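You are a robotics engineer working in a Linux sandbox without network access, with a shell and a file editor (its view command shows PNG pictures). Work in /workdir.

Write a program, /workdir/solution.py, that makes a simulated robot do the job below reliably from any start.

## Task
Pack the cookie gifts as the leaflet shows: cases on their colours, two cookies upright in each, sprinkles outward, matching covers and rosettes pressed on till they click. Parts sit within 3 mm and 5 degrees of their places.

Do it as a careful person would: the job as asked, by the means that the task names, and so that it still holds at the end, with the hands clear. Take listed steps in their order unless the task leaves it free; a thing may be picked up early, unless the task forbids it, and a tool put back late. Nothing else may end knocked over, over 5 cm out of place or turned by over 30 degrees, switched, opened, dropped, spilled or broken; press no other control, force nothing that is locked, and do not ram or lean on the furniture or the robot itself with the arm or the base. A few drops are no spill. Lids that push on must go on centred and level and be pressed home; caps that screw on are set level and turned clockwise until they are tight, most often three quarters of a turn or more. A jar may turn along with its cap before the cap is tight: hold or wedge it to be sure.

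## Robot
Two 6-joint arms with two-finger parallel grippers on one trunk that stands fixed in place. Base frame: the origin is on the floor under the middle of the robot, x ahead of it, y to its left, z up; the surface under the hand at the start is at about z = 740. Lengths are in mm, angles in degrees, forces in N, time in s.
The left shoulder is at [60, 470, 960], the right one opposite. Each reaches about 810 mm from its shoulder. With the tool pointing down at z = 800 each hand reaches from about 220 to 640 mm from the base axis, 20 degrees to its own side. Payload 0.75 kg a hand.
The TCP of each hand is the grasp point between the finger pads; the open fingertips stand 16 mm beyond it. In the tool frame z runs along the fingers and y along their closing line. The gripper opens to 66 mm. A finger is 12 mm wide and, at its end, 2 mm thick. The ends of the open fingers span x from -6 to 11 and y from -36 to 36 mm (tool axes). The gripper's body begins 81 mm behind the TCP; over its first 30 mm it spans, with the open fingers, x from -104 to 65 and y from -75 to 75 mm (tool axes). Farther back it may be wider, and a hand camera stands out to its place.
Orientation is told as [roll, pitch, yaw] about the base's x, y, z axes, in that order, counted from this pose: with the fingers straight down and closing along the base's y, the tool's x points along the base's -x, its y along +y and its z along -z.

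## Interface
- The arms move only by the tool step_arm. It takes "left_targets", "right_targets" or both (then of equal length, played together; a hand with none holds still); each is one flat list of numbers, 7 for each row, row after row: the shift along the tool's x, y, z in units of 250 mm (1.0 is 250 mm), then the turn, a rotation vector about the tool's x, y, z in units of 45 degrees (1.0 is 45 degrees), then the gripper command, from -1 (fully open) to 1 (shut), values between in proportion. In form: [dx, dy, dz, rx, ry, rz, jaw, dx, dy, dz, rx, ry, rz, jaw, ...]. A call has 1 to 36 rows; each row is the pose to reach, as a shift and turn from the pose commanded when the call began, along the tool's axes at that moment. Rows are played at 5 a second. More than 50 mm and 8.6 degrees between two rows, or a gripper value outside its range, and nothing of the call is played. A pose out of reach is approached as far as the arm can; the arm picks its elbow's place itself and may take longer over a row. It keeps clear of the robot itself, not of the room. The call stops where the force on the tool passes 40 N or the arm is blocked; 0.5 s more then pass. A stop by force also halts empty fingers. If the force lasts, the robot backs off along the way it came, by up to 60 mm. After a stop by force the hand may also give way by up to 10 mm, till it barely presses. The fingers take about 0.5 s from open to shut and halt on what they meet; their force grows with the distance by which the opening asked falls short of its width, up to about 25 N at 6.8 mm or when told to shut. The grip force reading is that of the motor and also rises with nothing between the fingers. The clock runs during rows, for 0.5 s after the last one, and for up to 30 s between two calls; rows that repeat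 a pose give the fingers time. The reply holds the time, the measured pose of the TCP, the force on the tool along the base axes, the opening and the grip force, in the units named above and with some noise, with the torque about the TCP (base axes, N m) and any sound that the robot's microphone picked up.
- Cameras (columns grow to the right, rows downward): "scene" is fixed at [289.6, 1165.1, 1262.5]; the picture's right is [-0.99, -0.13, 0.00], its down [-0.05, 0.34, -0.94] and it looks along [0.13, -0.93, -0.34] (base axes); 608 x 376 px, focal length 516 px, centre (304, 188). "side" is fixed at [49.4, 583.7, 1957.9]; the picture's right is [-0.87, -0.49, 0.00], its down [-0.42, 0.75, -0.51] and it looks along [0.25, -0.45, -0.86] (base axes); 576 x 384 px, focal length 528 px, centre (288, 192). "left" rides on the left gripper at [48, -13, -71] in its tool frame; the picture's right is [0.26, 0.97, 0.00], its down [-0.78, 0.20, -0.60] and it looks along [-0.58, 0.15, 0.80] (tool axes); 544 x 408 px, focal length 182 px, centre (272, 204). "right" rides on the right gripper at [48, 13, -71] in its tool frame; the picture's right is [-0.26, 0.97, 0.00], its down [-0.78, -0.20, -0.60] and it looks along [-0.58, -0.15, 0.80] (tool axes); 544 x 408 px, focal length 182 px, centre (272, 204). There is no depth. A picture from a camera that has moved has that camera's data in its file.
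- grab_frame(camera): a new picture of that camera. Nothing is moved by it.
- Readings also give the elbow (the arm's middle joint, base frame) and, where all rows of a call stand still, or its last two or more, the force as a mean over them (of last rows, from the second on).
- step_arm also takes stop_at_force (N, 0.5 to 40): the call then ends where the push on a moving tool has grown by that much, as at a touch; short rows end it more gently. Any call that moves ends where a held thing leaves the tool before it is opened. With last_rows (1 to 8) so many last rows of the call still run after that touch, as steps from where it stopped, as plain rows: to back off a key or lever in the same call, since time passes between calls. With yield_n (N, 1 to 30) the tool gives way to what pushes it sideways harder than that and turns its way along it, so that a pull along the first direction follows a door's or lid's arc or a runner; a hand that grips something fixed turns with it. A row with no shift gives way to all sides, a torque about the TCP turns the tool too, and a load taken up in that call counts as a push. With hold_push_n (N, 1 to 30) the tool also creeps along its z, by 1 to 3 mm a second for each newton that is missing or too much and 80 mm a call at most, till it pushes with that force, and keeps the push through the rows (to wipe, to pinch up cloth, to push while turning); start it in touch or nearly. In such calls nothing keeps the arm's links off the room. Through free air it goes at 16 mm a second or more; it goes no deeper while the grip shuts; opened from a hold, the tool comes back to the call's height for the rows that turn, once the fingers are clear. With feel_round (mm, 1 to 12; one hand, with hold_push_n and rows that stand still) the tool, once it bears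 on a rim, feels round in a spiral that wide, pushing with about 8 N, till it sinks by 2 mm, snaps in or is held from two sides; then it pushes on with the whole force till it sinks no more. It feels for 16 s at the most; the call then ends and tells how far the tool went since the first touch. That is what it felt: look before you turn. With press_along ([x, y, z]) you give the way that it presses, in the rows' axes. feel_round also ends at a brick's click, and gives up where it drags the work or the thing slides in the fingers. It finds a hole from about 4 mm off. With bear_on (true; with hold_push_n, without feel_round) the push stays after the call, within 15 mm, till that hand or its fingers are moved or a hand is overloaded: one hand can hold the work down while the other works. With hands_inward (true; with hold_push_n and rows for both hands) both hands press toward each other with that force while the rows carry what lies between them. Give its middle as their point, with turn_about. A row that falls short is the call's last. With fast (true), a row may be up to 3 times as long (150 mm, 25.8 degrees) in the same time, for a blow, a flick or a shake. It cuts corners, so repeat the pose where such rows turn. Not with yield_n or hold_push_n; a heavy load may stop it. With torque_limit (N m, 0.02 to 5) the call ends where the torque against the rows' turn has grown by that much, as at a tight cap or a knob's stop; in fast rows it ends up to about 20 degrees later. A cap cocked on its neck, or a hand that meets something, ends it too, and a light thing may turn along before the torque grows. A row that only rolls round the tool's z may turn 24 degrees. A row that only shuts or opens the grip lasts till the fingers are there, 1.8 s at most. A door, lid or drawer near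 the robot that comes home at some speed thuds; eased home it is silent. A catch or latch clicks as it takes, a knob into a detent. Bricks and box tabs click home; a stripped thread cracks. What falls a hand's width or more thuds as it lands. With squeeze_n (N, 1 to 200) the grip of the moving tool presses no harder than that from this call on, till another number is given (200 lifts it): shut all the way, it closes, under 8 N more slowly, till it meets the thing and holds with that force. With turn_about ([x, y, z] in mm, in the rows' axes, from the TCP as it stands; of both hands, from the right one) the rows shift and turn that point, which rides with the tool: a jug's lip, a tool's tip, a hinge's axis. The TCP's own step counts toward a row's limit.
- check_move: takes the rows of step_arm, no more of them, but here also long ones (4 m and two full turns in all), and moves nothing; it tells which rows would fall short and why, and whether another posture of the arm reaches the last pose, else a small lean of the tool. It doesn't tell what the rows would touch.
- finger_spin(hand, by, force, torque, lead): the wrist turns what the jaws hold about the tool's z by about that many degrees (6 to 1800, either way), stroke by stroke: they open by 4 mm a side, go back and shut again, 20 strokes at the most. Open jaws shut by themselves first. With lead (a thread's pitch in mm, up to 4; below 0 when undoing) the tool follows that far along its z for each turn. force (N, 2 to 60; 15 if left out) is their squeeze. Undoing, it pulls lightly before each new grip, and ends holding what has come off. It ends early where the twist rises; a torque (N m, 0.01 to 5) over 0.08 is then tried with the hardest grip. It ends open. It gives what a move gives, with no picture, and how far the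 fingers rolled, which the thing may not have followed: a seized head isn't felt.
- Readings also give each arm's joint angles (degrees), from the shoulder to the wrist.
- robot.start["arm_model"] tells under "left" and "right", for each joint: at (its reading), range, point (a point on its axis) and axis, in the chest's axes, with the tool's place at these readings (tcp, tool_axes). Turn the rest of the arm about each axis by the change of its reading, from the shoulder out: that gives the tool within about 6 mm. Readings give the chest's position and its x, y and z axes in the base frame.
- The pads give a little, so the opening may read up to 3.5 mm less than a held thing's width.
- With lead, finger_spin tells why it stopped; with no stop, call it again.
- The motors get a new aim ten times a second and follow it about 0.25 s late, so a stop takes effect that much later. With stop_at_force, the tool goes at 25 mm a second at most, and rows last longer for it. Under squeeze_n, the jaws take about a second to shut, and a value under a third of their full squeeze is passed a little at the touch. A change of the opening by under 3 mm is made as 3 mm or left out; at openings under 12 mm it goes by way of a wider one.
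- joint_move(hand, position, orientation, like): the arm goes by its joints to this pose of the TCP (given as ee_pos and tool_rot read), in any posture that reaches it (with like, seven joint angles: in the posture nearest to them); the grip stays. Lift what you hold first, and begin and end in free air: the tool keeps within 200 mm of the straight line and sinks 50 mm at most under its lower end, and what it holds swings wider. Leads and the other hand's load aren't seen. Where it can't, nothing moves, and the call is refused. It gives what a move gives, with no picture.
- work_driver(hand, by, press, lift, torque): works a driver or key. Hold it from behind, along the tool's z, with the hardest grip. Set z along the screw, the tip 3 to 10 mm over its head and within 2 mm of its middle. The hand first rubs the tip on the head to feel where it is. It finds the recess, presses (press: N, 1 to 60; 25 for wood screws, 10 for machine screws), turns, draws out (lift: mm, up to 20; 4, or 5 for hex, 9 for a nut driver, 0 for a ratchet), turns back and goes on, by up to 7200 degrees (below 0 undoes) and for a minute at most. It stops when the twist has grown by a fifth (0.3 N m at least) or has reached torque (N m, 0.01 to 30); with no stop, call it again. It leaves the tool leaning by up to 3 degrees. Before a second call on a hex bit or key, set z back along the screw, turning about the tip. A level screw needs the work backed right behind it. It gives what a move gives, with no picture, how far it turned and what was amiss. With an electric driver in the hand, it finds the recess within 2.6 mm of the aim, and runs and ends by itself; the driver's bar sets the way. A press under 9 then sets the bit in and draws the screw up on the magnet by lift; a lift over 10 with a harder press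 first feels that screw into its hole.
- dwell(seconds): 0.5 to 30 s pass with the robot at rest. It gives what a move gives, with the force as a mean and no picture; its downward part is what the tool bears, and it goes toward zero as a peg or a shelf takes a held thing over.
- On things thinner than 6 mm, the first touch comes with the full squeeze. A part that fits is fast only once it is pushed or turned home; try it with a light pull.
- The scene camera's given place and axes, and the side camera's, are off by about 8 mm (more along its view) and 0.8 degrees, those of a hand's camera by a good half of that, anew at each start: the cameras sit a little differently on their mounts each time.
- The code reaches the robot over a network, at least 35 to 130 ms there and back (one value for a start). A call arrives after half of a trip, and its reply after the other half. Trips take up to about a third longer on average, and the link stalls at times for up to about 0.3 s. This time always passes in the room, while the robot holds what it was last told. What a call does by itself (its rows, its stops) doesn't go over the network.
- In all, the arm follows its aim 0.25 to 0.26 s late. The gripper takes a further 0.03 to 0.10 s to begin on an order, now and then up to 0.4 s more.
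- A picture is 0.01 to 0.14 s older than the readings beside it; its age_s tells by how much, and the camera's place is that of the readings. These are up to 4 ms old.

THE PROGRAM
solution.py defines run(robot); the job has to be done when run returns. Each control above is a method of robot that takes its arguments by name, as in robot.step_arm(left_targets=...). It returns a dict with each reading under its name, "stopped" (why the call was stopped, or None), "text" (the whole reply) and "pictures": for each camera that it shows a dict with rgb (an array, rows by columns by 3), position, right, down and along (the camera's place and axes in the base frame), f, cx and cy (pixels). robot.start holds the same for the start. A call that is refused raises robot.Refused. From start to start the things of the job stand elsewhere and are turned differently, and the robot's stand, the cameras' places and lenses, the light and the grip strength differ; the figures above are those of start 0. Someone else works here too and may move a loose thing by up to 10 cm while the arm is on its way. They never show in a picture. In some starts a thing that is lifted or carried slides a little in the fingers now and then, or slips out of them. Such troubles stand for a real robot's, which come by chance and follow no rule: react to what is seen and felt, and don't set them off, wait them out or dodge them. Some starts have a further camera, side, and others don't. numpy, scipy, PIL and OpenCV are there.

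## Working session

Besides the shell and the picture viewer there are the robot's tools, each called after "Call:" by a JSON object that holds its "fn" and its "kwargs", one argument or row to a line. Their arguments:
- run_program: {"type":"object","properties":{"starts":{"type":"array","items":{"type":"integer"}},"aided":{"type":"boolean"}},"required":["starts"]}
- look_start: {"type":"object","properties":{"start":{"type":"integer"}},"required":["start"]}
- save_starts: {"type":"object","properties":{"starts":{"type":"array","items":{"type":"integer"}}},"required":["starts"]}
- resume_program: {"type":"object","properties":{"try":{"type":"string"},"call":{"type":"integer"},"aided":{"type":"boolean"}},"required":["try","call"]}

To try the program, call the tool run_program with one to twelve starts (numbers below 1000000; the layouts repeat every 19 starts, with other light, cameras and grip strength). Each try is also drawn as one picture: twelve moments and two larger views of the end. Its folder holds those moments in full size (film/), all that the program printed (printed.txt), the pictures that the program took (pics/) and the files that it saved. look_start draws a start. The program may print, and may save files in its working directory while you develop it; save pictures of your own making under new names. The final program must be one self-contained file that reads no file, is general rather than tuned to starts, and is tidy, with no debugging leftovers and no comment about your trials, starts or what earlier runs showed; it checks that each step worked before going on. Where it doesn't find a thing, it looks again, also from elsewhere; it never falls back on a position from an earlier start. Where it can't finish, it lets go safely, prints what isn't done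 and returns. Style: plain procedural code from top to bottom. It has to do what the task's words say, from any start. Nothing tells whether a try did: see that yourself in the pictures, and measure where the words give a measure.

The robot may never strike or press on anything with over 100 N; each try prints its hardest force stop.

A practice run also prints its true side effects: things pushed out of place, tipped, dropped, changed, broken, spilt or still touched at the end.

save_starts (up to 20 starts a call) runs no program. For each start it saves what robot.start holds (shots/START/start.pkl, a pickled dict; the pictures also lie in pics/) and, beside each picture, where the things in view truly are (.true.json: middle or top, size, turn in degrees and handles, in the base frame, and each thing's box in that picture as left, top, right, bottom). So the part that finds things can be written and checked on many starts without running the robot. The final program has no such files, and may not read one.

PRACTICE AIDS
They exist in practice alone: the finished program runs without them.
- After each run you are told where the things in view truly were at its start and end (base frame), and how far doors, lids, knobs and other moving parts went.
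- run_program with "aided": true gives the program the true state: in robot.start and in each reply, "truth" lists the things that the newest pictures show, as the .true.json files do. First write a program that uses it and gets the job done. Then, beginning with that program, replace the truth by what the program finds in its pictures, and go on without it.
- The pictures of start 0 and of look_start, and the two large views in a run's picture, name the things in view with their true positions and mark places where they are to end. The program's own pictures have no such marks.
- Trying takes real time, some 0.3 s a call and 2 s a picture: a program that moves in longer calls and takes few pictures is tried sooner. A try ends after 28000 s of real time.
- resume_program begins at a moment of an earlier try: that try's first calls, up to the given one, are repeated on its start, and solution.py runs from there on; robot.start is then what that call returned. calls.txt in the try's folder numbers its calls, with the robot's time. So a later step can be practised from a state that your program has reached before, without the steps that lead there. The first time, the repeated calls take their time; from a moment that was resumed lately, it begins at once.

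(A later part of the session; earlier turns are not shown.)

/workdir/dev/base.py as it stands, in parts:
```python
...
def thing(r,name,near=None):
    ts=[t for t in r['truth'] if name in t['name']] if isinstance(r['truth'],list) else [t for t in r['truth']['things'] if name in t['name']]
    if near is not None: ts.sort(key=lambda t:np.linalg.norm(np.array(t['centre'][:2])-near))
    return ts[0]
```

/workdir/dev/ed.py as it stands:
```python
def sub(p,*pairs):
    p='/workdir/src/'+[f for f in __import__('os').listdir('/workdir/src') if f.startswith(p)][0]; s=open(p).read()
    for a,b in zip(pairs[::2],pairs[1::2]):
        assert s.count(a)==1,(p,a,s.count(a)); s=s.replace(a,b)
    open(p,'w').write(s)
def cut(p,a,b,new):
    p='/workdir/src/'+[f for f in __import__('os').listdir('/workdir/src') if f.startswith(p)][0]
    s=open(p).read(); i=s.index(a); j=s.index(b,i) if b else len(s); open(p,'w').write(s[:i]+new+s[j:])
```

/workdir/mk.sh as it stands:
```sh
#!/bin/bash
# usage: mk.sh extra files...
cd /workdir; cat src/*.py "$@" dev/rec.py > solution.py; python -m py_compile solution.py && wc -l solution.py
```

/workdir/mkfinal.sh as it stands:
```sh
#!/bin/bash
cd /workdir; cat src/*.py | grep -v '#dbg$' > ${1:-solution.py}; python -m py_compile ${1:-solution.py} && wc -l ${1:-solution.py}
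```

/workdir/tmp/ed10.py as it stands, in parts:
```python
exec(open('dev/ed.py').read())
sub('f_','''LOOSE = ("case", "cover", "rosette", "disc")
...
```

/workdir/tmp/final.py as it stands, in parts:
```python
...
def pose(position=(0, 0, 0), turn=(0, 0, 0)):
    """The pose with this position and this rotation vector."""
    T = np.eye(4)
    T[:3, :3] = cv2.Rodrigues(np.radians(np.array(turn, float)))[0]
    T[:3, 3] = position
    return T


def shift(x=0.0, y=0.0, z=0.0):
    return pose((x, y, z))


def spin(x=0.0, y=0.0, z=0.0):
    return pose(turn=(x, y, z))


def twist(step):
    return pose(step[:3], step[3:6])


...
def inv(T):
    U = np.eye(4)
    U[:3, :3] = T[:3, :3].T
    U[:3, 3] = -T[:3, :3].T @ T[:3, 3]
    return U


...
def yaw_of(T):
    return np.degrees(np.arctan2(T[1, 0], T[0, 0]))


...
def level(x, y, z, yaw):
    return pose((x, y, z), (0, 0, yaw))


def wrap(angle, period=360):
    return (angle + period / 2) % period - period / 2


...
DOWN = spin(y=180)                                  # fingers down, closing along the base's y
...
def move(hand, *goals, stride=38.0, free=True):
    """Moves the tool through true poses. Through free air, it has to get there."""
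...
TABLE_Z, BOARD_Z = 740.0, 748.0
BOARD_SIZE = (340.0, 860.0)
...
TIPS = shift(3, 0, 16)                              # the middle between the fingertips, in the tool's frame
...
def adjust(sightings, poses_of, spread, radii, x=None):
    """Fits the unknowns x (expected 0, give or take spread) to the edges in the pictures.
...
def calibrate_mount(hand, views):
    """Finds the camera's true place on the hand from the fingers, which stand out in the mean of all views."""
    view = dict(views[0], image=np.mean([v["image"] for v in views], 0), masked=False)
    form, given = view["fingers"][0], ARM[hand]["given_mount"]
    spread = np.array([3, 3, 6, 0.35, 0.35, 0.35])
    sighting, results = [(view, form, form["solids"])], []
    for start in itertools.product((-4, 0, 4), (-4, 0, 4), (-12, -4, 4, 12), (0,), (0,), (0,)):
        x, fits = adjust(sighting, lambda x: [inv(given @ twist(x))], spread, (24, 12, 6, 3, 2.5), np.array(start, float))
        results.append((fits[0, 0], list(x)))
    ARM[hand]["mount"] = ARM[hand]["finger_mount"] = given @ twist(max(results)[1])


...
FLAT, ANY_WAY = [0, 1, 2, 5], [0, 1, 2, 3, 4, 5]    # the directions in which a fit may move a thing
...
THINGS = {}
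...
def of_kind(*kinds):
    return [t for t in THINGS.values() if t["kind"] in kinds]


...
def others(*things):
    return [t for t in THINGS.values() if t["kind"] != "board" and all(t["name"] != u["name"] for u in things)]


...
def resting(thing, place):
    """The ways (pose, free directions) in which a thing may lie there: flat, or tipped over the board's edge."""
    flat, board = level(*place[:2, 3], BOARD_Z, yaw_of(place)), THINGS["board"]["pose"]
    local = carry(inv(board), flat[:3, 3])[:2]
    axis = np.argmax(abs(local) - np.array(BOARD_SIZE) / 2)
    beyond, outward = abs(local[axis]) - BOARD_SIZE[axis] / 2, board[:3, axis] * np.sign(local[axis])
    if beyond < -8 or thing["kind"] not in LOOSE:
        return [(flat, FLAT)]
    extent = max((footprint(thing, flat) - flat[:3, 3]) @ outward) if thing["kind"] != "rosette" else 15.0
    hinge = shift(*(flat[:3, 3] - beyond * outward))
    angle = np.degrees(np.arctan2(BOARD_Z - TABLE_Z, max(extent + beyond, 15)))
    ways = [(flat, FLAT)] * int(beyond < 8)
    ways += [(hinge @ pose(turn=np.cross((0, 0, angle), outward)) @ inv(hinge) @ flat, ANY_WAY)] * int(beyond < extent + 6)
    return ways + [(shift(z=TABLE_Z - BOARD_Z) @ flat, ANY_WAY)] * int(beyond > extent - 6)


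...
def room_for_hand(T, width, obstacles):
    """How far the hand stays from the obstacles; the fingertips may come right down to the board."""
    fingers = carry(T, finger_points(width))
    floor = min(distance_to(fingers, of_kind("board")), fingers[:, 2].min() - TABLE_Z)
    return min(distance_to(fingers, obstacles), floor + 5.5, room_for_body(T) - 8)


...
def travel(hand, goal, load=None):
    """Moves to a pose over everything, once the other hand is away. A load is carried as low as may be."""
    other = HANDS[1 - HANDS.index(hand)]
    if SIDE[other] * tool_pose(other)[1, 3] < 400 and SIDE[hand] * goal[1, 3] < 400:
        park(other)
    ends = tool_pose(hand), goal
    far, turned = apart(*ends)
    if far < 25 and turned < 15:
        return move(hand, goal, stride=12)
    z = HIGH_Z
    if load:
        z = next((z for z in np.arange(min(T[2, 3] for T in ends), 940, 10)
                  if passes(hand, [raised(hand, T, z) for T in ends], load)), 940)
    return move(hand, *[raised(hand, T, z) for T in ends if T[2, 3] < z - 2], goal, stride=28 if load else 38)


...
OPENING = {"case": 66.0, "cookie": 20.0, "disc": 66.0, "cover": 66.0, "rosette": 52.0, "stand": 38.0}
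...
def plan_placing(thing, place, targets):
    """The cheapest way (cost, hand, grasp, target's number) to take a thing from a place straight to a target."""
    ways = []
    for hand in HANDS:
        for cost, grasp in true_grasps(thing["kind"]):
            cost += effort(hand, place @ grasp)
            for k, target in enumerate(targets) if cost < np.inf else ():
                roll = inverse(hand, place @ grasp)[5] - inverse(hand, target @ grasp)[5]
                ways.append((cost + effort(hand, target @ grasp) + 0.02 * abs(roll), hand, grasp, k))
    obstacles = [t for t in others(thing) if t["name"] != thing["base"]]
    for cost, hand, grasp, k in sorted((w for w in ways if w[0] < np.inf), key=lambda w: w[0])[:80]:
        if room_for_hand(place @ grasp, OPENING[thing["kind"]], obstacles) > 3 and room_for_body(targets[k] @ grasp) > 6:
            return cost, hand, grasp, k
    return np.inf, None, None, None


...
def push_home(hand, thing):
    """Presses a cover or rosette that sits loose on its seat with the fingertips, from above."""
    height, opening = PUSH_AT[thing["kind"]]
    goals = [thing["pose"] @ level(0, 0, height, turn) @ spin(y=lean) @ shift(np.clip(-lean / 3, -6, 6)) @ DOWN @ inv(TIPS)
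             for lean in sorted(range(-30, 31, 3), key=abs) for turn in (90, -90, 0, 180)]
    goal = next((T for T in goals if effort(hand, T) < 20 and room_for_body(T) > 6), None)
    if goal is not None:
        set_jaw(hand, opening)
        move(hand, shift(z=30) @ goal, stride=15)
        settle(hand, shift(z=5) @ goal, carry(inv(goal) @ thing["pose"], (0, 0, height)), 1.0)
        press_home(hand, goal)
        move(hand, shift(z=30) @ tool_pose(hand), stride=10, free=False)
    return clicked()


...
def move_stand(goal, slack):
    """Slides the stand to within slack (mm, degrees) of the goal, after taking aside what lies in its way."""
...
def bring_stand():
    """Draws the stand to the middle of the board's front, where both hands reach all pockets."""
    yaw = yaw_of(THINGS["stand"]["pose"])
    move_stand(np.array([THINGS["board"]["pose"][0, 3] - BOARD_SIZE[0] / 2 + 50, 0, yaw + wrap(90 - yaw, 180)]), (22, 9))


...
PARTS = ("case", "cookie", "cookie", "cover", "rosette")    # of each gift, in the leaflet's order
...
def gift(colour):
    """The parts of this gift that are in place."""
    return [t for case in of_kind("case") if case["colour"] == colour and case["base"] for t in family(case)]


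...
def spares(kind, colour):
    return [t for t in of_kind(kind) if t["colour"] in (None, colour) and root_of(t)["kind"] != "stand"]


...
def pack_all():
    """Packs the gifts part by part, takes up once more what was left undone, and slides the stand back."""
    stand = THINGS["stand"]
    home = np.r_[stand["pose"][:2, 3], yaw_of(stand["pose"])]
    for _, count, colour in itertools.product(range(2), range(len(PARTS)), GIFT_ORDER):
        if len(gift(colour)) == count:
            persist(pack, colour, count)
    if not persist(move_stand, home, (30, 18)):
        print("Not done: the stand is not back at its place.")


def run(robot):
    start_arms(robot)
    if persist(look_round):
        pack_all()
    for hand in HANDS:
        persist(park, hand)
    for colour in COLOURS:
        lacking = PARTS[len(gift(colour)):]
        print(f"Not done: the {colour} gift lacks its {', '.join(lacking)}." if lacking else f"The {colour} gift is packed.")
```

```bash
cd /workdir && python - <<'EOF'
exec(open('dev/ed.py').read())
sub('d_','''    for start in itertools.product((-4, 0, 4), (-4, 0, 4), (-12, -4, 4, 12), (0,), (0,), (0,)):
        x, fits = adjust(sighting, lambda x: [inv(given @ twist(x))], spread, (24, 12, 6, 3, 2.5), np.array(start, float))
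''','''    for place in itertools.product((-4.0, 0.0, 4.0), (-4, 0, 4), (-12, -4, 4, 12)):
        start = np.r_[place, 0, 0, 0]
        x, fits = adjust(sighting, lambda x: [inv(given @ twist(x))], spread, (24, 12, 6, 3, 2.5), start)
''')
sub('f_','''    ways = [(flat, FLAT)] * int(beyond < 8)
    ways += [(hinge @ pose(turn=np.cross((0, 0, angle), outward)) @ inv(hinge) @ flat, ANY_WAY)] * int(beyond < extent + 6)
    return ways + [(shift(z=TABLE_Z - BOARD_Z) @ flat, ANY_WAY)] * int(beyond > extent - 6)
''','''    ways = [(flat, FLAT)] if beyond < 8 else []
    if beyond < extent + 6:
        ways.append((hinge @ pose(turn=np.cross((0, 0, angle), outward)) @ inv(hinge) @ flat, ANY_WAY))
    if beyond > extent - 6:
        ways.append((shift(z=TABLE_Z - BOARD_Z) @ flat, ANY_WAY))
    return ways
''')
sub('g_','''    obstacles = [t for t in others(thing) if t["name"] != thing["base"]]
''','''    obstacles, opening = [t for t in others(thing) if t["name"] != thing["base"]], OPENING[thing["kind"]]
''')
sub('g_','''room_for_hand(place @ grasp, OPENING[thing["kind"]], obstacles) > 3''','''room_for_hand(place @ grasp, opening, obstacles) > 3''')
sub('g_','''        return move(hand, goal, stride=12)
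''','''        move(hand, goal, stride=12)
        return
''')
sub('g_','''    return move(hand, *[raised''','''    move(hand, *[raised''')
sub('i_','''    goals = [thing["pose"] @ level(0, 0, height, turn) @ spin(y=lean) @ shift(np.clip(-lean / 3, -6, 6)) @ DOWN @ inv(TIPS)
             for lean in sorted(range(-30, 31, 3), key=abs) for turn in (90, -90, 0, 180)]
''','''    tips = [level(0, 0, height, turn) @ spin(y=lean) @ shift(np.clip(-lean / 3, -6, 6))
            for lean in sorted(range(-30, 31, 3), key=abs) for turn in (90, -90, 0, 180)]
    goals = (thing["pose"] @ T @ DOWN @ inv(TIPS) for T in tips)
''')
sub('j_','''    yaw = yaw_of(THINGS["stand"]["pose"])
    move_stand(np.array([THINGS["board"]["pose"][0, 3] - BOARD_SIZE[0] / 2 + 50, 0, yaw + wrap(90 - yaw, 180)]), (22, 9))
''','''    front, yaw = THINGS["board"]["pose"][0, 3] - BOARD_SIZE[0] / 2, yaw_of(THINGS["stand"]["pose"])
    move_stand(np.array([front + 50, 0, yaw + wrap(90 - yaw, 180)]), (22, 9))
''')
sub('j_','''        lacking = PARTS[len(gift(colour)):]
        print(f"Not done: the {colour} gift lacks its {', '.join(lacking)}." if lacking else f"The {colour} gift is packed.")
''','''        lacking = ", ".join(PARTS[len(gift(colour)):])
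        print(f"Not done: the {colour} gift lacks its {lacking}." if lacking else f"The {colour} gift is packed.")
''')
sub('j_','''        if len(gift(colour)) == count:
''','''        if len(gift(colour)) == count and (spares(PARTS[count], colour) or of_kind("disc")):
''')
EOF
./mkfinal.sh tmp/final.py; awk 'length>120' tmp/final.py; ./mk.sh; rm -rf src_v045; cp -r src src_v045
```

```text
2160 tmp/final.py
2234 solution.py
```

Call:
{"fn": "run_program", "kwargs": {
  "starts": [110,111,112,113,114,115,116,117,118,119]
}}

```text
start 110: the program ran to its end; ended at 974 s after 664 calls; force stops 0; side effects: none; picture: runs/045_start110/film.png
truly, at the start (base frame, mm): gift display stand middle [485.0, -20.0, 758.0], turned -90.0 degrees; pink cookie case middle [343.0, -265.0, 760.0], turned -85.0 degrees; gift cookie middle [459.0, 210.0, 780.0], turned -90.0 degrees; gift cookie middle [459.0, -250.0, 780.0], turned -90.0 degrees; red cookie case middle [577.0, -13.0, 760.0], turned 91.0 degrees; gift cookie middle [495.0, 210.0, 780.0], turned -90.0 degrees; gift cookie middle [495.0, -250.0, 780.0], turned -90.0 degrees; teal cookie case middle [327.0, 14.0, 760.0], turned -90.0 degrees; gift cookie middle [531.0, 210.0, 780.0], turned -90.0 degrees; gift cookie middle [531.0, -250.0, 780.0], turned -90.0 degrees; pink striped cover middle [490.0, -475.0, 771.0], turned 45.0 degrees; gold rosette middle [365.0, 323.0, 755.0], turned -135.0 degrees; red striped cover middle [663.0, -368.0, 770.0], turned -102.0 degrees; gold rosette middle [681.0, 305.0, 747.0], turned -14.0 degrees; teal striped cover middle [365.0, -525.0, 766.0], turned 17.0 degrees; gold rosette middle [455.0, 317.0, 755.0], turned -174.0 degrees
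truly, at the end (base frame, mm): gift display stand middle [486.0, -21.0, 758.0], turned -87.0 degrees; pink cookie case middle [481.0, 70.0, 772.0], turned -87.0 degrees; gift cookie middle [469.0, 68.0, 791.0], turned -87.0 degrees; gift cookie middle [478.0, -115.0, 791.0], turned -87.0 degrees; red cookie case middle [487.0, -22.0, 772.0], turned 93.0 degrees; gift cookie middle [473.0, -24.0, 791.0], turned -86.0 degrees; gift cookie middle [499.0, -23.0, 791.0], turned 93.0 degrees; teal cookie case middle [492.0, -114.0, 772.0], turned -87.0 degrees; gift cookie middle [495.0, 70.0, 791.0], turned 93.0 degrees; gift cookie middle [505.0, -112.0, 791.0], turned 93.0 degrees; pink striped cover middle [481.0, 70.0, 803.0], turned 93.0 degrees; gold rosette middle [487.0, -22.0, 832.0], turned -132.0 degrees; red striped cover middle [487.0, -22.0, 803.0], turned -87.0 degrees; gold rosette middle [492.0, -114.0, 832.0], turned -41.0 degrees; teal striped cover middle [492.0, -114.0, 803.0], turned 93.0 degrees; gold rosette middle [481.0, 70.0, 832.0], turned -177.0 degrees
Trouble: the pink case has moved.
Trouble: the pink case has moved.
The pink gift is packed.
The red gift is packed.
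The teal gift is packed.

start 111: the program ran to its end; ended at 889 s after 644 calls; force stops 0; side effects: none; picture: runs/045_start111/film.png
truly, at the start (base frame, mm): gift display stand middle [491.0, -14.0, 758.0], turned -91.0 degrees; pink cookie case middle [328.0, -246.0, 760.0], turned -77.0 degrees; gift cookie middle [470.0, 217.0, 780.0], turned -91.0 degrees; gift cookie middle [460.0, -243.0, 780.0], turned -91.0 degrees; red cookie case middle [386.0, 206.0, 760.0], turned -1.0 degrees; gift cookie middle [506.0, 216.0, 780.0], turned -91.0 degrees; gift cookie middle [496.0, -244.0, 780.0], turned -91.0 degrees; teal cookie case middle [341.0, -13.0, 760.0], turned 103.0 degrees; gift cookie middle [542.0, 215.0, 780.0], turned -91.0 degrees; gift cookie middle [532.0, -244.0, 780.0], turned -91.0 degrees; pink striped cover middle [479.0, -441.0, 774.0], turned -14.0 degrees; gold rosette middle [638.0, 289.0, 755.0], turned -58.0 degrees; red striped cover middle [564.0, -380.0, 774.0], turned -91.0 degrees; gold rosette middle [361.0, 263.0, 755.0], turned -98.0 degrees; teal striped cover middle [650.0, -335.0, 772.0], turned 136.0 degrees; gold rosette middle [561.0, 292.0, 755.0], turned 73.0 degrees
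truly, at the end (base frame, mm): gift display stand middle [492.0, -17.0, 758.0], turned -88.0 degrees; pink cookie case middle [488.0, 76.0, 772.0], turned -88.0 degrees; gift cookie middle [473.0, 77.0, 791.0], turned -88.0 degrees; gift cookie middle [481.0, -111.0, 791.0], turned -89.0 degrees; red cookie case middle [491.0, -17.0, 772.0], turned -88.0 degrees; gift cookie middle [478.0, -19.0, 791.0], turned -88.0 degrees; gift cookie middle [504.0, -19.0, 791.0], turned 92.0 degrees; teal cookie case middle [495.0, -109.0, 772.0], turned 91.0 degrees; gift cookie middle [501.0, 77.0, 791.0], turned 92.0 degrees; gift cookie middle [509.0, -110.0, 791.0], turned 92.0 degrees; pink striped cover middle [488.0, 76.0, 803.0], turned 92.0 degrees; gold rosette middle [495.0, -109.0, 832.0], turned -89.0 degrees; red striped cover middle [491.0, -17.0, 803.0], turned -88.0 degrees; gold rosette middle [491.0, -17.0, 832.0], turned -87.0 degrees; teal striped cover middle [495.0, -109.0, 803.0], turned 92.0 degrees; gold rosette middle [488.0, 76.0, 832.0], turned 47.0 degrees
Trouble: the teal case has moved.
The pink gift is packed.
The red gift is packed.
The teal gift is packed.

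start 112: the program ran to its end; ended at 931 s after 626 calls; force stops 0; side effects: none; picture: runs/045_start112/film.png
truly, at the start (base frame, mm): gift display stand middle [481.0, -8.0, 758.0], turned -90.0 degrees; pink cookie case middle [359.0, -227.0, 760.0], turned -27.0 degrees; gift cookie middle [455.0, 222.0, 780.0], turned -90.0 degrees; gift cookie middle [454.0, -238.0, 780.0], turned -90.0 degrees; red cookie case middle [360.0, 4.0, 760.0], turned 117.0 degrees; gift cookie middle [491.0, 222.0, 780.0], turned -90.0 degrees; gift cookie middle [490.0, -238.0, 780.0], turned -90.0 degrees; teal cookie case middle [603.0, -24.0, 760.0], turned 118.0 degrees; gift cookie middle [527.0, 222.0, 780.0], turned -90.0 degrees; gift cookie middle [526.0, -238.0, 780.0], turned -90.0 degrees; pink striped cover middle [516.0, -344.0, 774.0], turned -34.0 degrees; gold rosette middle [501.0, 327.0, 755.0], turned -27.0 degrees; red striped cover middle [652.0, -311.0, 771.0], turned -30.0 degrees; gold rosette middle [321.0, 272.0, 755.0], turned 130.0 degrees; teal striped cover middle [347.0, -378.0, 774.0], turned 57.0 degrees; gold rosette middle [298.0, 363.0, 755.0], turned 85.0 degrees
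truly, at the end (base frame, mm): gift display stand middle [478.0, -8.0, 758.0], turned -87.0 degrees; pink cookie case middle [472.0, 84.0, 772.0], turned -87.0 degrees; gift cookie middle [459.0, 82.0, 791.0], turned -86.0 degrees; gift cookie middle [470.0, -102.0, 791.0], turned -88.0 degrees; red cookie case middle [477.0, -9.0, 772.0], turned 93.0 degrees; gift cookie middle [463.0, -10.0, 791.0], turned -86.0 degrees; gift cookie middle [490.0, -9.0, 791.0], turned 93.0 degrees; teal cookie case middle [484.0, -101.0, 772.0], turned 93.0 degrees; gift cookie middle [486.0, 84.0, 791.0], turned 94.0 degrees; gift cookie middle [496.0, -100.0, 791.0], turned 94.0 degrees; pink striped cover middle [472.0, 84.0, 803.0], turned -87.0 degrees; gold rosette middle [472.0, 84.0, 832.0], turned -41.0 degrees; red striped cover middle [477.0, -9.0, 803.0], turned 93.0 degrees; gold rosette middle [484.0, -101.0, 832.0], turned 47.0 degrees; teal striped cover middle [484.0, -101.0, 803.0], turned 93.0 degrees; gold rosette middle [477.0, -9.0, 832.0], turned 49.0 degrees
The pink gift is packed.
The red gift is packed.
The teal gift is packed.

start 113: the program ran to its end; ended at 875 s after 623 calls; force stops 0; side effects: none; picture: runs/045_start113/film.png
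truly, at the start (base frame, mm): gift display stand middle [540.0, 18.0, 758.0], turned -111.0 degrees; pink cookie case middle [324.0, -236.0, 760.0], turned -111.0 degrees; gift cookie middle [453.0, 257.0, 780.0], turned -90.0 degrees; gift cookie middle [453.0, -203.0, 780.0], turned -90.0 degrees; red cookie case middle [607.0, 226.0, 760.0], turned -15.0 degrees; gift cookie middle [489.0, 257.0, 780.0], turned -90.0 degrees; gift cookie middle [489.0, -203.0, 780.0], turned -90.0 degrees; teal cookie case middle [306.0, 37.0, 760.0], turned -77.0 degrees; gift cookie middle [525.0, 257.0, 780.0], turned -90.0 degrees; gift cookie middle [525.0, -203.0, 780.0], turned -90.0 degrees; pink striped cover middle [580.0, -339.0, 774.0], turned -173.0 degrees; gold rosette middle [301.0, 394.0, 755.0], turned 143.0 degrees; red striped cover middle [496.0, -432.0, 771.0], turned -67.0 degrees; gold rosette middle [348.0, 322.0, 755.0], turned -167.0 degrees; teal striped cover middle [339.0, -390.0, 774.0], turned 130.0 degrees; gold rosette middle [485.0, 382.0, 755.0], turned 18.0 degrees
truly, at the end (base frame, mm): gift display stand middle [537.0, 21.0, 758.0], turned -107.0 degrees; pink cookie case middle [563.0, 109.0, 772.0], turned -106.0 degrees; gift cookie middle [550.0, 113.0, 791.0], turned -106.0 degrees; gift cookie middle [499.0, -64.0, 791.0], turned -107.0 degrees; red cookie case middle [538.0, 20.0, 772.0], turned -106.0 degrees; gift cookie middle [552.0, 17.0, 791.0], turned 74.0 degrees; gift cookie middle [525.0, 23.0, 791.0], turned -106.0 degrees; teal cookie case middle [511.0, -67.0, 772.0], turned 72.0 degrees; gift cookie middle [577.0, 106.0, 791.0], turned 75.0 degrees; gift cookie middle [525.0, -72.0, 791.0], turned 72.0 degrees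; pink striped cover middle [563.0, 109.0, 803.0], turned -106.0 degrees; gold rosette middle [538.0, 20.0, 832.0], turned 58.0 degrees; red striped cover middle [538.0, 20.0, 803.0], turned -107.0 degrees; gold rosette middle [511.0, -67.0, 832.0], turned 116.0 degrees; teal striped cover middle [511.0, -67.0, 803.0], turned 72.0 degrees; gold rosette middle [563.0, 109.0, 832.0], turned -62.0 degrees
The pink gift is packed.
The red gift is packed.
The teal gift is packed.

start 114: the program ran to its end; ended at 894 s after 615 calls; force stops 0; side effects: none; picture: runs/045_start114/film.png
truly, at the start (base frame, mm): gift display stand middle [485.0, -20.0, 758.0], turned -90.0 degrees; pink cookie case middle [310.0, -136.0, 760.0], turned 87.0 degrees; gift cookie middle [459.0, 210.0, 780.0], turned -90.0 degrees; gift cookie middle [459.0, -250.0, 780.0], turned -90.0 degrees; red cookie case middle [583.0, -55.0, 760.0], turned -116.0 degrees; gift cookie middle [495.0, 210.0, 780.0], turned -90.0 degrees; gift cookie middle [495.0, -250.0, 780.0], turned -90.0 degrees; teal cookie case middle [387.0, 66.0, 760.0], turned -29.0 degrees; gift cookie middle [531.0, 210.0, 780.0], turned -90.0 degrees; gift cookie middle [531.0, -250.0, 780.0], turned -90.0 degrees; pink striped cover middle [592.0, -382.0, 774.0], turned -45.0 degrees; gold rosette middle [628.0, 270.0, 755.0], turned -71.0 degrees; red striped cover middle [345.0, -309.0, 774.0], turned -42.0 degrees; gold rosette middle [334.0, 349.0, 755.0], turned 25.0 degrees; teal striped cover middle [317.0, -407.0, 774.0], turned -73.0 degrees; gold rosette middle [377.0, 269.0, 755.0], turned 8.0 degrees
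truly, at the end (base frame, mm): gift display stand middle [480.0, -15.0, 758.0], turned -86.0 degrees; pink cookie case middle [474.0, 76.0, 772.0], turned 94.0 degrees; gift cookie middle [460.0, 74.0, 791.0], turned -86.0 degrees; gift cookie middle [473.0, -108.0, 791.0], turned -86.0 degrees; red cookie case middle [480.0, -15.0, 772.0], turned -86.0 degrees; gift cookie middle [465.0, -17.0, 790.0], turned -86.0 degrees; gift cookie middle [493.0, -14.0, 791.0], turned 94.0 degrees; teal cookie case middle [486.0, -108.0, 772.0], turned -86.0 degrees; gift cookie middle [487.0, 76.0, 791.0], turned 94.0 degrees; gift cookie middle [500.0, -107.0, 791.0], turned 94.0 degrees; pink striped cover middle [474.0, 76.0, 803.0], turned 94.0 degrees; gold rosette middle [486.0, -108.0, 832.0], turned -132.0 degrees; red striped cover middle [480.0, -15.0, 803.0], turned -86.0 degrees; gold rosette middle [474.0, 76.0, 832.0], turned 4.0 degrees; teal striped cover middle [486.0, -108.0, 803.0], turned -86.0 degrees; gold rosette middle [480.0, -15.0, 832.0], turned 3.0 degrees
The pink gift is packed.
The red gift is packed.
The teal gift is packed.

start 115: the program ran to its end; ended at 927 s after 661 calls; force stops 0; side effects: none; picture: runs/045_start115/film.png
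truly, at the start (base frame, mm): gift display stand middle [544.0, 103.0, 758.0], turned 114.0 degrees; pink cookie case middle [307.0, -10.0, 760.0], turned 78.0 degrees; gift cookie middle [459.0, 310.0, 780.0], turned -90.0 degrees; gift cookie middle [459.0, -150.0, 780.0], turned -90.0 degrees; red cookie case middle [356.0, 209.0, 760.0], turned -170.0 degrees; gift cookie middle [495.0, 310.0, 780.0], turned -90.0 degrees; gift cookie middle [495.0, -150.0, 780.0], turned -90.0 degrees; teal cookie case middle [379.0, 107.0, 760.0], turned 125.0 degrees; gift cookie middle [531.0, 310.0, 780.0], turned -90.0 degrees; gift cookie middle [531.0, -150.0, 780.0], turned -90.0 degrees; pink striped cover middle [448.0, -349.0, 774.0], turned 90.0 degrees; gold rosette middle [348.0, 350.0, 755.0], turned -16.0 degrees; red striped cover middle [603.0, -236.0, 774.0], turned -16.0 degrees; gold rosette middle [646.0, 468.0, 752.0], turned -41.0 degrees; teal striped cover middle [322.0, -337.0, 774.0], turned 40.0 degrees; gold rosette middle [626.0, 346.0, 755.0], turned 20.0 degrees
truly, at the end (base frame, mm): gift display stand middle [536.0, 91.0, 758.0], turned 108.0 degrees; pink cookie case middle [563.0, 3.0, 772.0], turned 107.0 degrees; gift cookie middle [495.0, 176.0, 791.0], turned -72.0 degrees; gift cookie middle [549.0, -2.0, 791.0], turned -73.0 degrees; red cookie case middle [535.0, 91.0, 772.0], turned 108.0 degrees; gift cookie middle [548.0, 94.0, 791.0], turned 107.0 degrees; gift cookie middle [520.0, 85.0, 791.0], turned -72.0 degrees; teal cookie case middle [508.0, 180.0, 772.0], turned 108.0 degrees; gift cookie middle [521.0, 185.0, 791.0], turned 107.0 degrees; gift cookie middle [575.0, 6.0, 791.0], turned 107.0 degrees; pink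 striped cover middle [563.0, 3.0, 803.0], turned 107.0 degrees; gold rosette middle [508.0, 180.0, 832.0], turned -26.0 degrees; red striped cover middle [535.0, 91.0, 803.0], turned 108.0 degrees; gold rosette middle [535.0, 91.0, 832.0], turned -72.0 degrees; teal striped cover middle [508.0, 180.0, 803.0], turned -72.0 degrees; gold rosette middle [563.0, 3.0, 832.0], turned -28.0 degrees
The pink gift is packed.
The red gift is packed.
The teal gift is packed.

start 116: the program ran to its end; ended at 1027 s after 683 calls; force stops 0; side effects: none; picture: runs/045_start116/film.png
truly, at the start (base frame, mm): gift display stand middle [482.0, -92.0, 758.0], turned -89.0 degrees; pink cookie case middle [316.0, -189.0, 760.0], turned -121.0 degrees; gift cookie middle [453.0, 137.0, 780.0], turned -89.0 degrees; gift cookie middle [460.0, -323.0, 780.0], turned -89.0 degrees; red cookie case middle [581.0, -12.0, 760.0], turned -91.0 degrees; gift cookie middle [489.0, 138.0, 780.0], turned -89.0 degrees; gift cookie middle [496.0, -322.0, 780.0], turned -89.0 degrees; teal cookie case middle [330.0, -83.0, 760.0], turned 104.0 degrees; gift cookie middle [525.0, 138.0, 780.0], turned -89.0 degrees; gift cookie middle [532.0, -322.0, 780.0], turned -89.0 degrees; pink striped cover middle [486.0, -549.0, 771.0], turned 87.0 degrees; gold rosette middle [495.0, 233.0, 755.0], turned 5.0 degrees; red striped cover middle [656.0, -437.0, 772.0], turned -170.0 degrees; gold rosette middle [507.0, 296.0, 755.0], turned 96.0 degrees; teal striped cover middle [344.0, -413.0, 774.0], turned 62.0 degrees; gold rosette middle [299.0, 292.0, 755.0], turned 21.0 degrees
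truly, at the end (base frame, mm): gift display stand middle [481.0, -90.0, 758.0], turned -88.0 degrees; pink cookie case middle [476.0, 0.0, 772.0], turned -88.0 degrees; gift cookie middle [462.0, 0.0, 791.0], turned -87.0 degrees; gift cookie middle [470.0, -184.0, 791.0], turned -87.0 degrees; red cookie case middle [482.0, -91.0, 772.0], turned -88.0 degrees; gift cookie middle [468.0, -92.0, 791.0], turned -87.0 degrees; gift cookie middle [495.0, -91.0, 791.0], turned 93.0 degrees; teal cookie case middle [484.0, -183.0, 772.0], turned 93.0 degrees; gift cookie middle [489.0, 1.0, 791.0], turned 92.0 degrees; gift cookie middle [497.0, -181.0, 791.0], turned 94.0 degrees; pink striped cover middle [476.0, 0.0, 803.0], turned 92.0 degrees; gold rosette middle [482.0, -91.0, 832.0], turned 3.0 degrees; red striped cover middle [482.0, -91.0, 803.0], turned -87.0 degrees; gold rosette middle [484.0, -183.0, 832.0], turned 49.0 degrees; teal striped cover middle [484.0, -183.0, 803.0], turned 93.0 degrees; gold rosette middle [476.0, 0.0, 832.0], turned 2.0 degrees
The pink gift is packed.
The red gift is packed.
The teal gift is packed.

start 117: the program ran to its end; ended at 1104 s after 735 calls; force stops 0; side effects: none; picture: runs/045_start117/film.png
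truly, at the start (base frame, mm): gift display stand middle [485.0, -70.0, 758.0], turned -90.0 degrees; pink cookie case middle [342.0, -288.0, 760.0], turned -97.0 degrees; gift cookie middle [459.0, 160.0, 780.0], turned -90.0 degrees; gift cookie middle [459.0, -300.0, 780.0], turned -90.0 degrees; red cookie case middle [595.0, -21.0, 760.0], turned -31.0 degrees; gift cookie middle [495.0, 160.0, 780.0], turned -90.0 degrees; gift cookie middle [495.0, -300.0, 780.0], turned -90.0 degrees; teal cookie case middle [322.0, 154.0, 760.0], turned 51.0 degrees; gift cookie middle [531.0, 160.0, 780.0], turned -90.0 degrees; gift cookie middle [531.0, -300.0, 780.0], turned -90.0 degrees; pink striped cover middle [425.0, -535.0, 770.0], turned -95.0 degrees; gold rosette middle [612.0, 265.0, 755.0], turned -2.0 degrees; red striped cover middle [648.0, -362.0, 772.0], turned -117.0 degrees; gold rosette middle [682.0, 210.0, 747.0], turned -115.0 degrees; teal striped cover middle [329.0, -439.0, 774.0], turned 81.0 degrees; gold rosette middle [324.0, 238.0, 755.0], turned 112.0 degrees
truly, at the end (base frame, mm): gift display stand middle [483.0, -67.0, 758.0], turned -88.0 degrees; pink cookie case middle [479.0, 25.0, 772.0], turned -88.0 degrees; gift cookie middle [466.0, 26.0, 791.0], turned -88.0 degrees; gift cookie middle [470.0, -158.0, 791.0], turned -88.0 degrees; red cookie case middle [484.0, -67.0, 772.0], turned -88.0 degrees; gift cookie middle [470.0, -67.0, 791.0], turned -88.0 degrees; gift cookie middle [496.0, -67.0, 791.0], turned 92.0 degrees; teal cookie case middle [485.0, -158.0, 772.0], turned -88.0 degrees; gift cookie middle [492.0, 28.0, 791.0], turned 91.0 degrees; gift cookie middle [497.0, -157.0, 791.0], turned 92.0 degrees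; pink striped cover middle [479.0, 25.0, 803.0], turned -88.0 degrees; gold rosette middle [479.0, 25.0, 832.0], turned 3.0 degrees; red striped cover middle [484.0, -67.0, 803.0], turned -88.0 degrees; gold rosette middle [485.0, -158.0, 832.0], turned -133.0 degrees; teal striped cover middle [485.0, -158.0, 803.0], turned 92.0 degrees; gold rosette middle [324.0, 237.0, 755.0], turned 112.0 degrees
Trouble: the teal case sits askew in the fingers.
Trouble: the rosette 2 has moved.
Trouble: the rosette 2 has moved.
Trouble: there is no way to fetch the rosette 2.
Trouble: there is no way to fetch the rosette 2.
Trouble: there is no way to fetch the rosette 2.
Trouble: there is no way to fetch the rosette 2.
Trouble: there is no way to fetch the rosette 2.
Trouble: there is no way to fetch the rosette 2.
Trouble: there is no way to fetch the rosette 2.
Trouble: there is no way to fetch the rosette 2.
Trouble: there is no way to fetch the rosette 2.
Trouble: there is no way to fetch the rosette 2.
Trouble: there is no way to fetch the rosette 2.
Trouble: there is no way to fetch the rosette 2.
Trouble: there is no way to fetch the rosette 2.
The pink gift is packed.
Not done: the red gift lacks its rosette.
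The teal gift is packed.

start 118: the program ran to its end; ended at 1612 s after 997 calls; force stops 0; side effects: none; picture: runs/045_start118/film.png
truly, at the start (base frame, mm): gift display stand middle [533.0, 63.0, 758.0], turned 83.0 degrees; pink cookie case middle [335.0, -3.0, 760.0], turned 89.0 degrees; gift cookie middle [459.0, 310.0, 780.0], turned -90.0 degrees; gift cookie middle [459.0, -150.0, 780.0], turned -90.0 degrees; red cookie case middle [384.0, 261.0, 760.0], turned 132.0 degrees; gift cookie middle [495.0, 310.0, 780.0], turned -90.0 degrees; gift cookie middle [495.0, -150.0, 780.0], turned -90.0 degrees; teal cookie case middle [388.0, 127.0, 760.0], turned 34.0 degrees; gift cookie middle [531.0, 310.0, 780.0], turned -90.0 degrees; gift cookie middle [531.0, -150.0, 780.0], turned -90.0 degrees; pink striped cover middle [322.0, -342.0, 774.0], turned 88.0 degrees; gold rosette middle [297.0, 346.0, 755.0], turned -1.0 degrees; red striped cover middle [665.0, -307.0, 771.0], turned 120.0 degrees; gold rosette middle [630.0, 444.0, 755.0], turned -159.0 degrees; teal striped cover middle [386.0, -246.0, 774.0], turned 113.0 degrees; gold rosette middle [444.0, 432.0, 755.0], turned -164.0 degrees
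truly, at the end (base frame, mm): gift display stand middle [521.0, 54.0, 758.0], turned 79.0 degrees; pink cookie case middle [502.0, -36.0, 772.0], turned 79.0 degrees; gift cookie middle [526.0, 145.0, 791.0], turned -101.0 degrees; gift cookie middle [488.0, -34.0, 791.0], turned -101.0 degrees; red cookie case middle [521.0, 54.0, 772.0], turned 78.0 degrees; gift cookie middle [515.0, -35.0, 791.0], turned 79.0 degrees; gift cookie middle [506.0, 54.0, 791.0], turned -102.0 degrees; teal cookie case middle [540.0, 145.0, 772.0], turned 79.0 degrees; gift cookie middle [552.0, 141.0, 791.0], turned 79.0 degrees; gift cookie middle [534.0, 53.0, 791.0], turned 79.0 degrees; pink striped cover middle [502.0, -36.0, 803.0], turned 79.0 degrees; gold rosette middle [521.0, 54.0, 832.0], turned -53.0 degrees; red striped cover middle [521.0, 54.0, 803.0], turned 78.0 degrees; gold rosette middle [502.0, -36.0, 832.0], turned 125.0 degrees; teal striped cover middle [540.0, 145.0, 803.0], turned 79.0 degrees; gold rosette middle [540.0, 145.0, 832.0], turned 124.0 degrees
Trouble: the red case has moved.
Trouble: the teal case does not sit right.
Trouble: the red case has moved.
Trouble: stopped in row 4 (right hand): the held thing left the tool; the commanded pose is now the measured one.
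Trouble: the cookie 1 has moved.
Trouble: the cookie 1 has moved.
Trouble: the cookie 1 has moved.
Trouble: the fingers missed the cookie 1.
Trouble: the fingers missed the cookie 1.
Trouble: the cookie 1 has moved.
Trouble: the cookie 1 has moved.
Trouble: the cookie 1 has moved.
Trouble: the cookie 1 has moved.
The pink gift is packed.
The red gift is packed.
The teal gift is packed.

start 119: the program ran to its end; ended at 911 s after 659 calls; force stops 0; side effects: none; picture: runs/045_start119/film.png
truly, at the start (base frame, mm): gift display stand middle [485.0, -20.0, 758.0], turned -90.0 degrees; pink cookie case middle [582.0, -57.0, 760.0], turned -13.0 degrees; gift cookie middle [459.0, 210.0, 780.0], turned -90.0 degrees; gift cookie middle [459.0, -250.0, 780.0], turned -90.0 degrees; red cookie case middle [349.0, 219.0, 760.0], turned 129.0 degrees; gift cookie middle [495.0, 210.0, 780.0], turned -90.0 degrees; gift cookie middle [495.0, -250.0, 780.0], turned -90.0 degrees; teal cookie case middle [387.0, -47.0, 760.0], turned 38.0 degrees; gift cookie middle [531.0, 210.0, 780.0], turned -90.0 degrees; gift cookie middle [531.0, -250.0, 780.0], turned -90.0 degrees; pink striped cover middle [473.0, -476.0, 770.0], turned 179.0 degrees; gold rosette middle [631.0, 325.0, 755.0], turned 133.0 degrees; red striped cover middle [667.0, -284.0, 770.0], turned -79.0 degrees; gold rosette middle [484.0, 310.0, 755.0], turned -113.0 degrees; teal striped cover middle [306.0, -362.0, 774.0], turned 97.0 degrees; gold rosette middle [645.0, 262.0, 752.0], turned -161.0 degrees
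truly, at the end (base frame, mm): gift display stand middle [483.0, -16.0, 758.0], turned -87.0 degrees; pink cookie case middle [477.0, 74.0, 772.0], turned 94.0 degrees; gift cookie middle [464.0, 73.0, 791.0], turned -87.0 degrees; gift cookie middle [476.0, -109.0, 791.0], turned -86.0 degrees; red cookie case middle [482.0, -16.0, 772.0], turned 93.0 degrees; gift cookie middle [468.0, -16.0, 791.0], turned -87.0 degrees; gift cookie middle [495.0, -15.0, 791.0], turned 93.0 degrees; teal cookie case middle [489.0, -109.0, 772.0], turned 93.0 degrees; gift cookie middle [491.0, 75.0, 791.0], turned 94.0 degrees; gift cookie middle [503.0, -107.0, 791.0], turned 94.0 degrees; pink striped cover middle [477.0, 74.0, 803.0], turned 94.0 degrees; gold rosette middle [489.0, -109.0, 832.0], turned 94.0 degrees; red striped cover middle [482.0, -16.0, 803.0], turned -86.0 degrees; gold rosette middle [477.0, 74.0, 832.0], turned -127.0 degrees; teal striped cover middle [489.0, -109.0, 803.0], turned 94.0 degrees; gold rosette middle [482.0, -16.0, 832.0], turned -177.0 degrees
Trouble: the teal case has moved.
Trouble: the rosette 2 has moved.
The pink gift is packed.
The red gift is packed.
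The teal gift is packed.
```

```bash
cd /workdir; grep -E "rosette|TROUBLE" runs/045_start117/say.txt | cut -c1-150 | head -70
```

```text
[30] fit rosette 1 [616.9 268.8 745.6   0.    0.   11.4] share 0.61 col 0.86 n 469 
[30] fit rosette 2 [687.6 214.8 736.6   1.9   1.1 -18.2] share 0.61 col 0.76 n 494 
[30] fit rosette 3 [687.7 215.3 737.3   4.3  -0.1  -5.6] share 0.59 col 0.85 n 506 
[156] TROUBLE the teal case sits askew in the fingers 
[615] ===== 12 rosette pink
[615] DELIVER rosette 1 left lean 8 cost 11
[619] fit rosette 1 [  0.8  -1.1   2.7   0.    0.  -13.1] share 0.62 col 0.86 n 78 
[621] fit rosette 1 [-0.  -0.3  0.1  0.   0.  -1.5] share 0.67 col 0.88 n 78 
[645] PLACED rosette 1 [ 0.4  1.5 -0.8 -0.8 -0.2  0.9] share 0.88 col 0.77 n 78
[645] ===== 13 rosette teal
[645] FETCH rosette 2 left cost 36 lean 40 [524.36 253.27] -18
[649] fit rosette 2 [  2.5   0.3   1.4   0.3  -2.4 -14.7] share 0.56 col 0.97 n 87 
[651] fit rosette 2 [ -0.2  -1.    0.1   0.5  -2.6 -14.5] share 0.67 col 0.80 n 87 
[651] TROUBLE the rosette 2 has moved snap
[653] FETCH rosette 3 left cost 36 lean 36 [524.36 253.27] -6
[656] fit rosette 3 [ 4.2 -0.2 -1.3 -0.5 -5.4  3. ] share 0.69 col 0.97 n 68 
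[658] fit rosette 3 [-0.7 -0.4  2.  -1.4 -6.   0.7] share 0.71 col 0.97 n 84 
[672] fit rosette 3 [-0.6  0.5 -1.6  0.   0.   2.7] share 0.60 col 0.83 n 91 
[672] DELIVER rosette 3 left lean 24 cost 24
[675] fit rosette 3 [ -1.7  -0.8   3.5  -0.   -0.  -14.9] share 0.63 col 0.72 n 82 
[677] fit rosette 3 [ 0.1 -0.3 -0.8 -0.  -0.  -0.8] share 0.58 col 0.77 n 78 
[713] PLACED rosette 3 [-0.1 -0.2  0.1  0.2 -0.3  0.3] share 0.81 col 0.61 n 78
[713] ===== 14 rosette red
[713] FETCH rosette 2 left cost 34 lean 28 [524.36 253.27] -47
[716] fit rosette 2 [ -1.6 -15.1   3.5  -3.6   2.5 -11.1] share 0.03 col 0.40 n 78 BAD
[716] fit rosette 2 [ 2.8 94.9 -2.1 -3.5  2.6  1.8] share 0.67 col 0.94 n 12 
[716] TROUBLE the rosette 2 has moved snap
[718] TROUBLE there is no way to fetch the rosette 2 snap
[718] TROUBLE there is no way to fetch the rosette 2 snap
[718] TROUBLE there is no way to fetch the rosette 2 snap
[718] TROUBLE there is no way to fetch the rosette 2 snap
[718] TROUBLE there is no way to fetch the rosette 2 snap
[718] TROUBLE there is no way to fetch the rosette 2 snap
[718] ===== 14 rosette red
[718] TROUBLE there is no way to fetch the rosette 2 snap
[718] TROUBLE there is no way to fetch the rosette 2 snap
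[718] TROUBLE there is no way to fetch the rosette 2 snap
[718] TROUBLE there is no way to fetch the rosette 2 snap
[718] TROUBLE there is no way to fetch the rosette 2 snap
[718] TROUBLE there is no way to fetch the rosette 2 snap
[718] TROUBLE there is no way to fetch the rosette 2 snap
```

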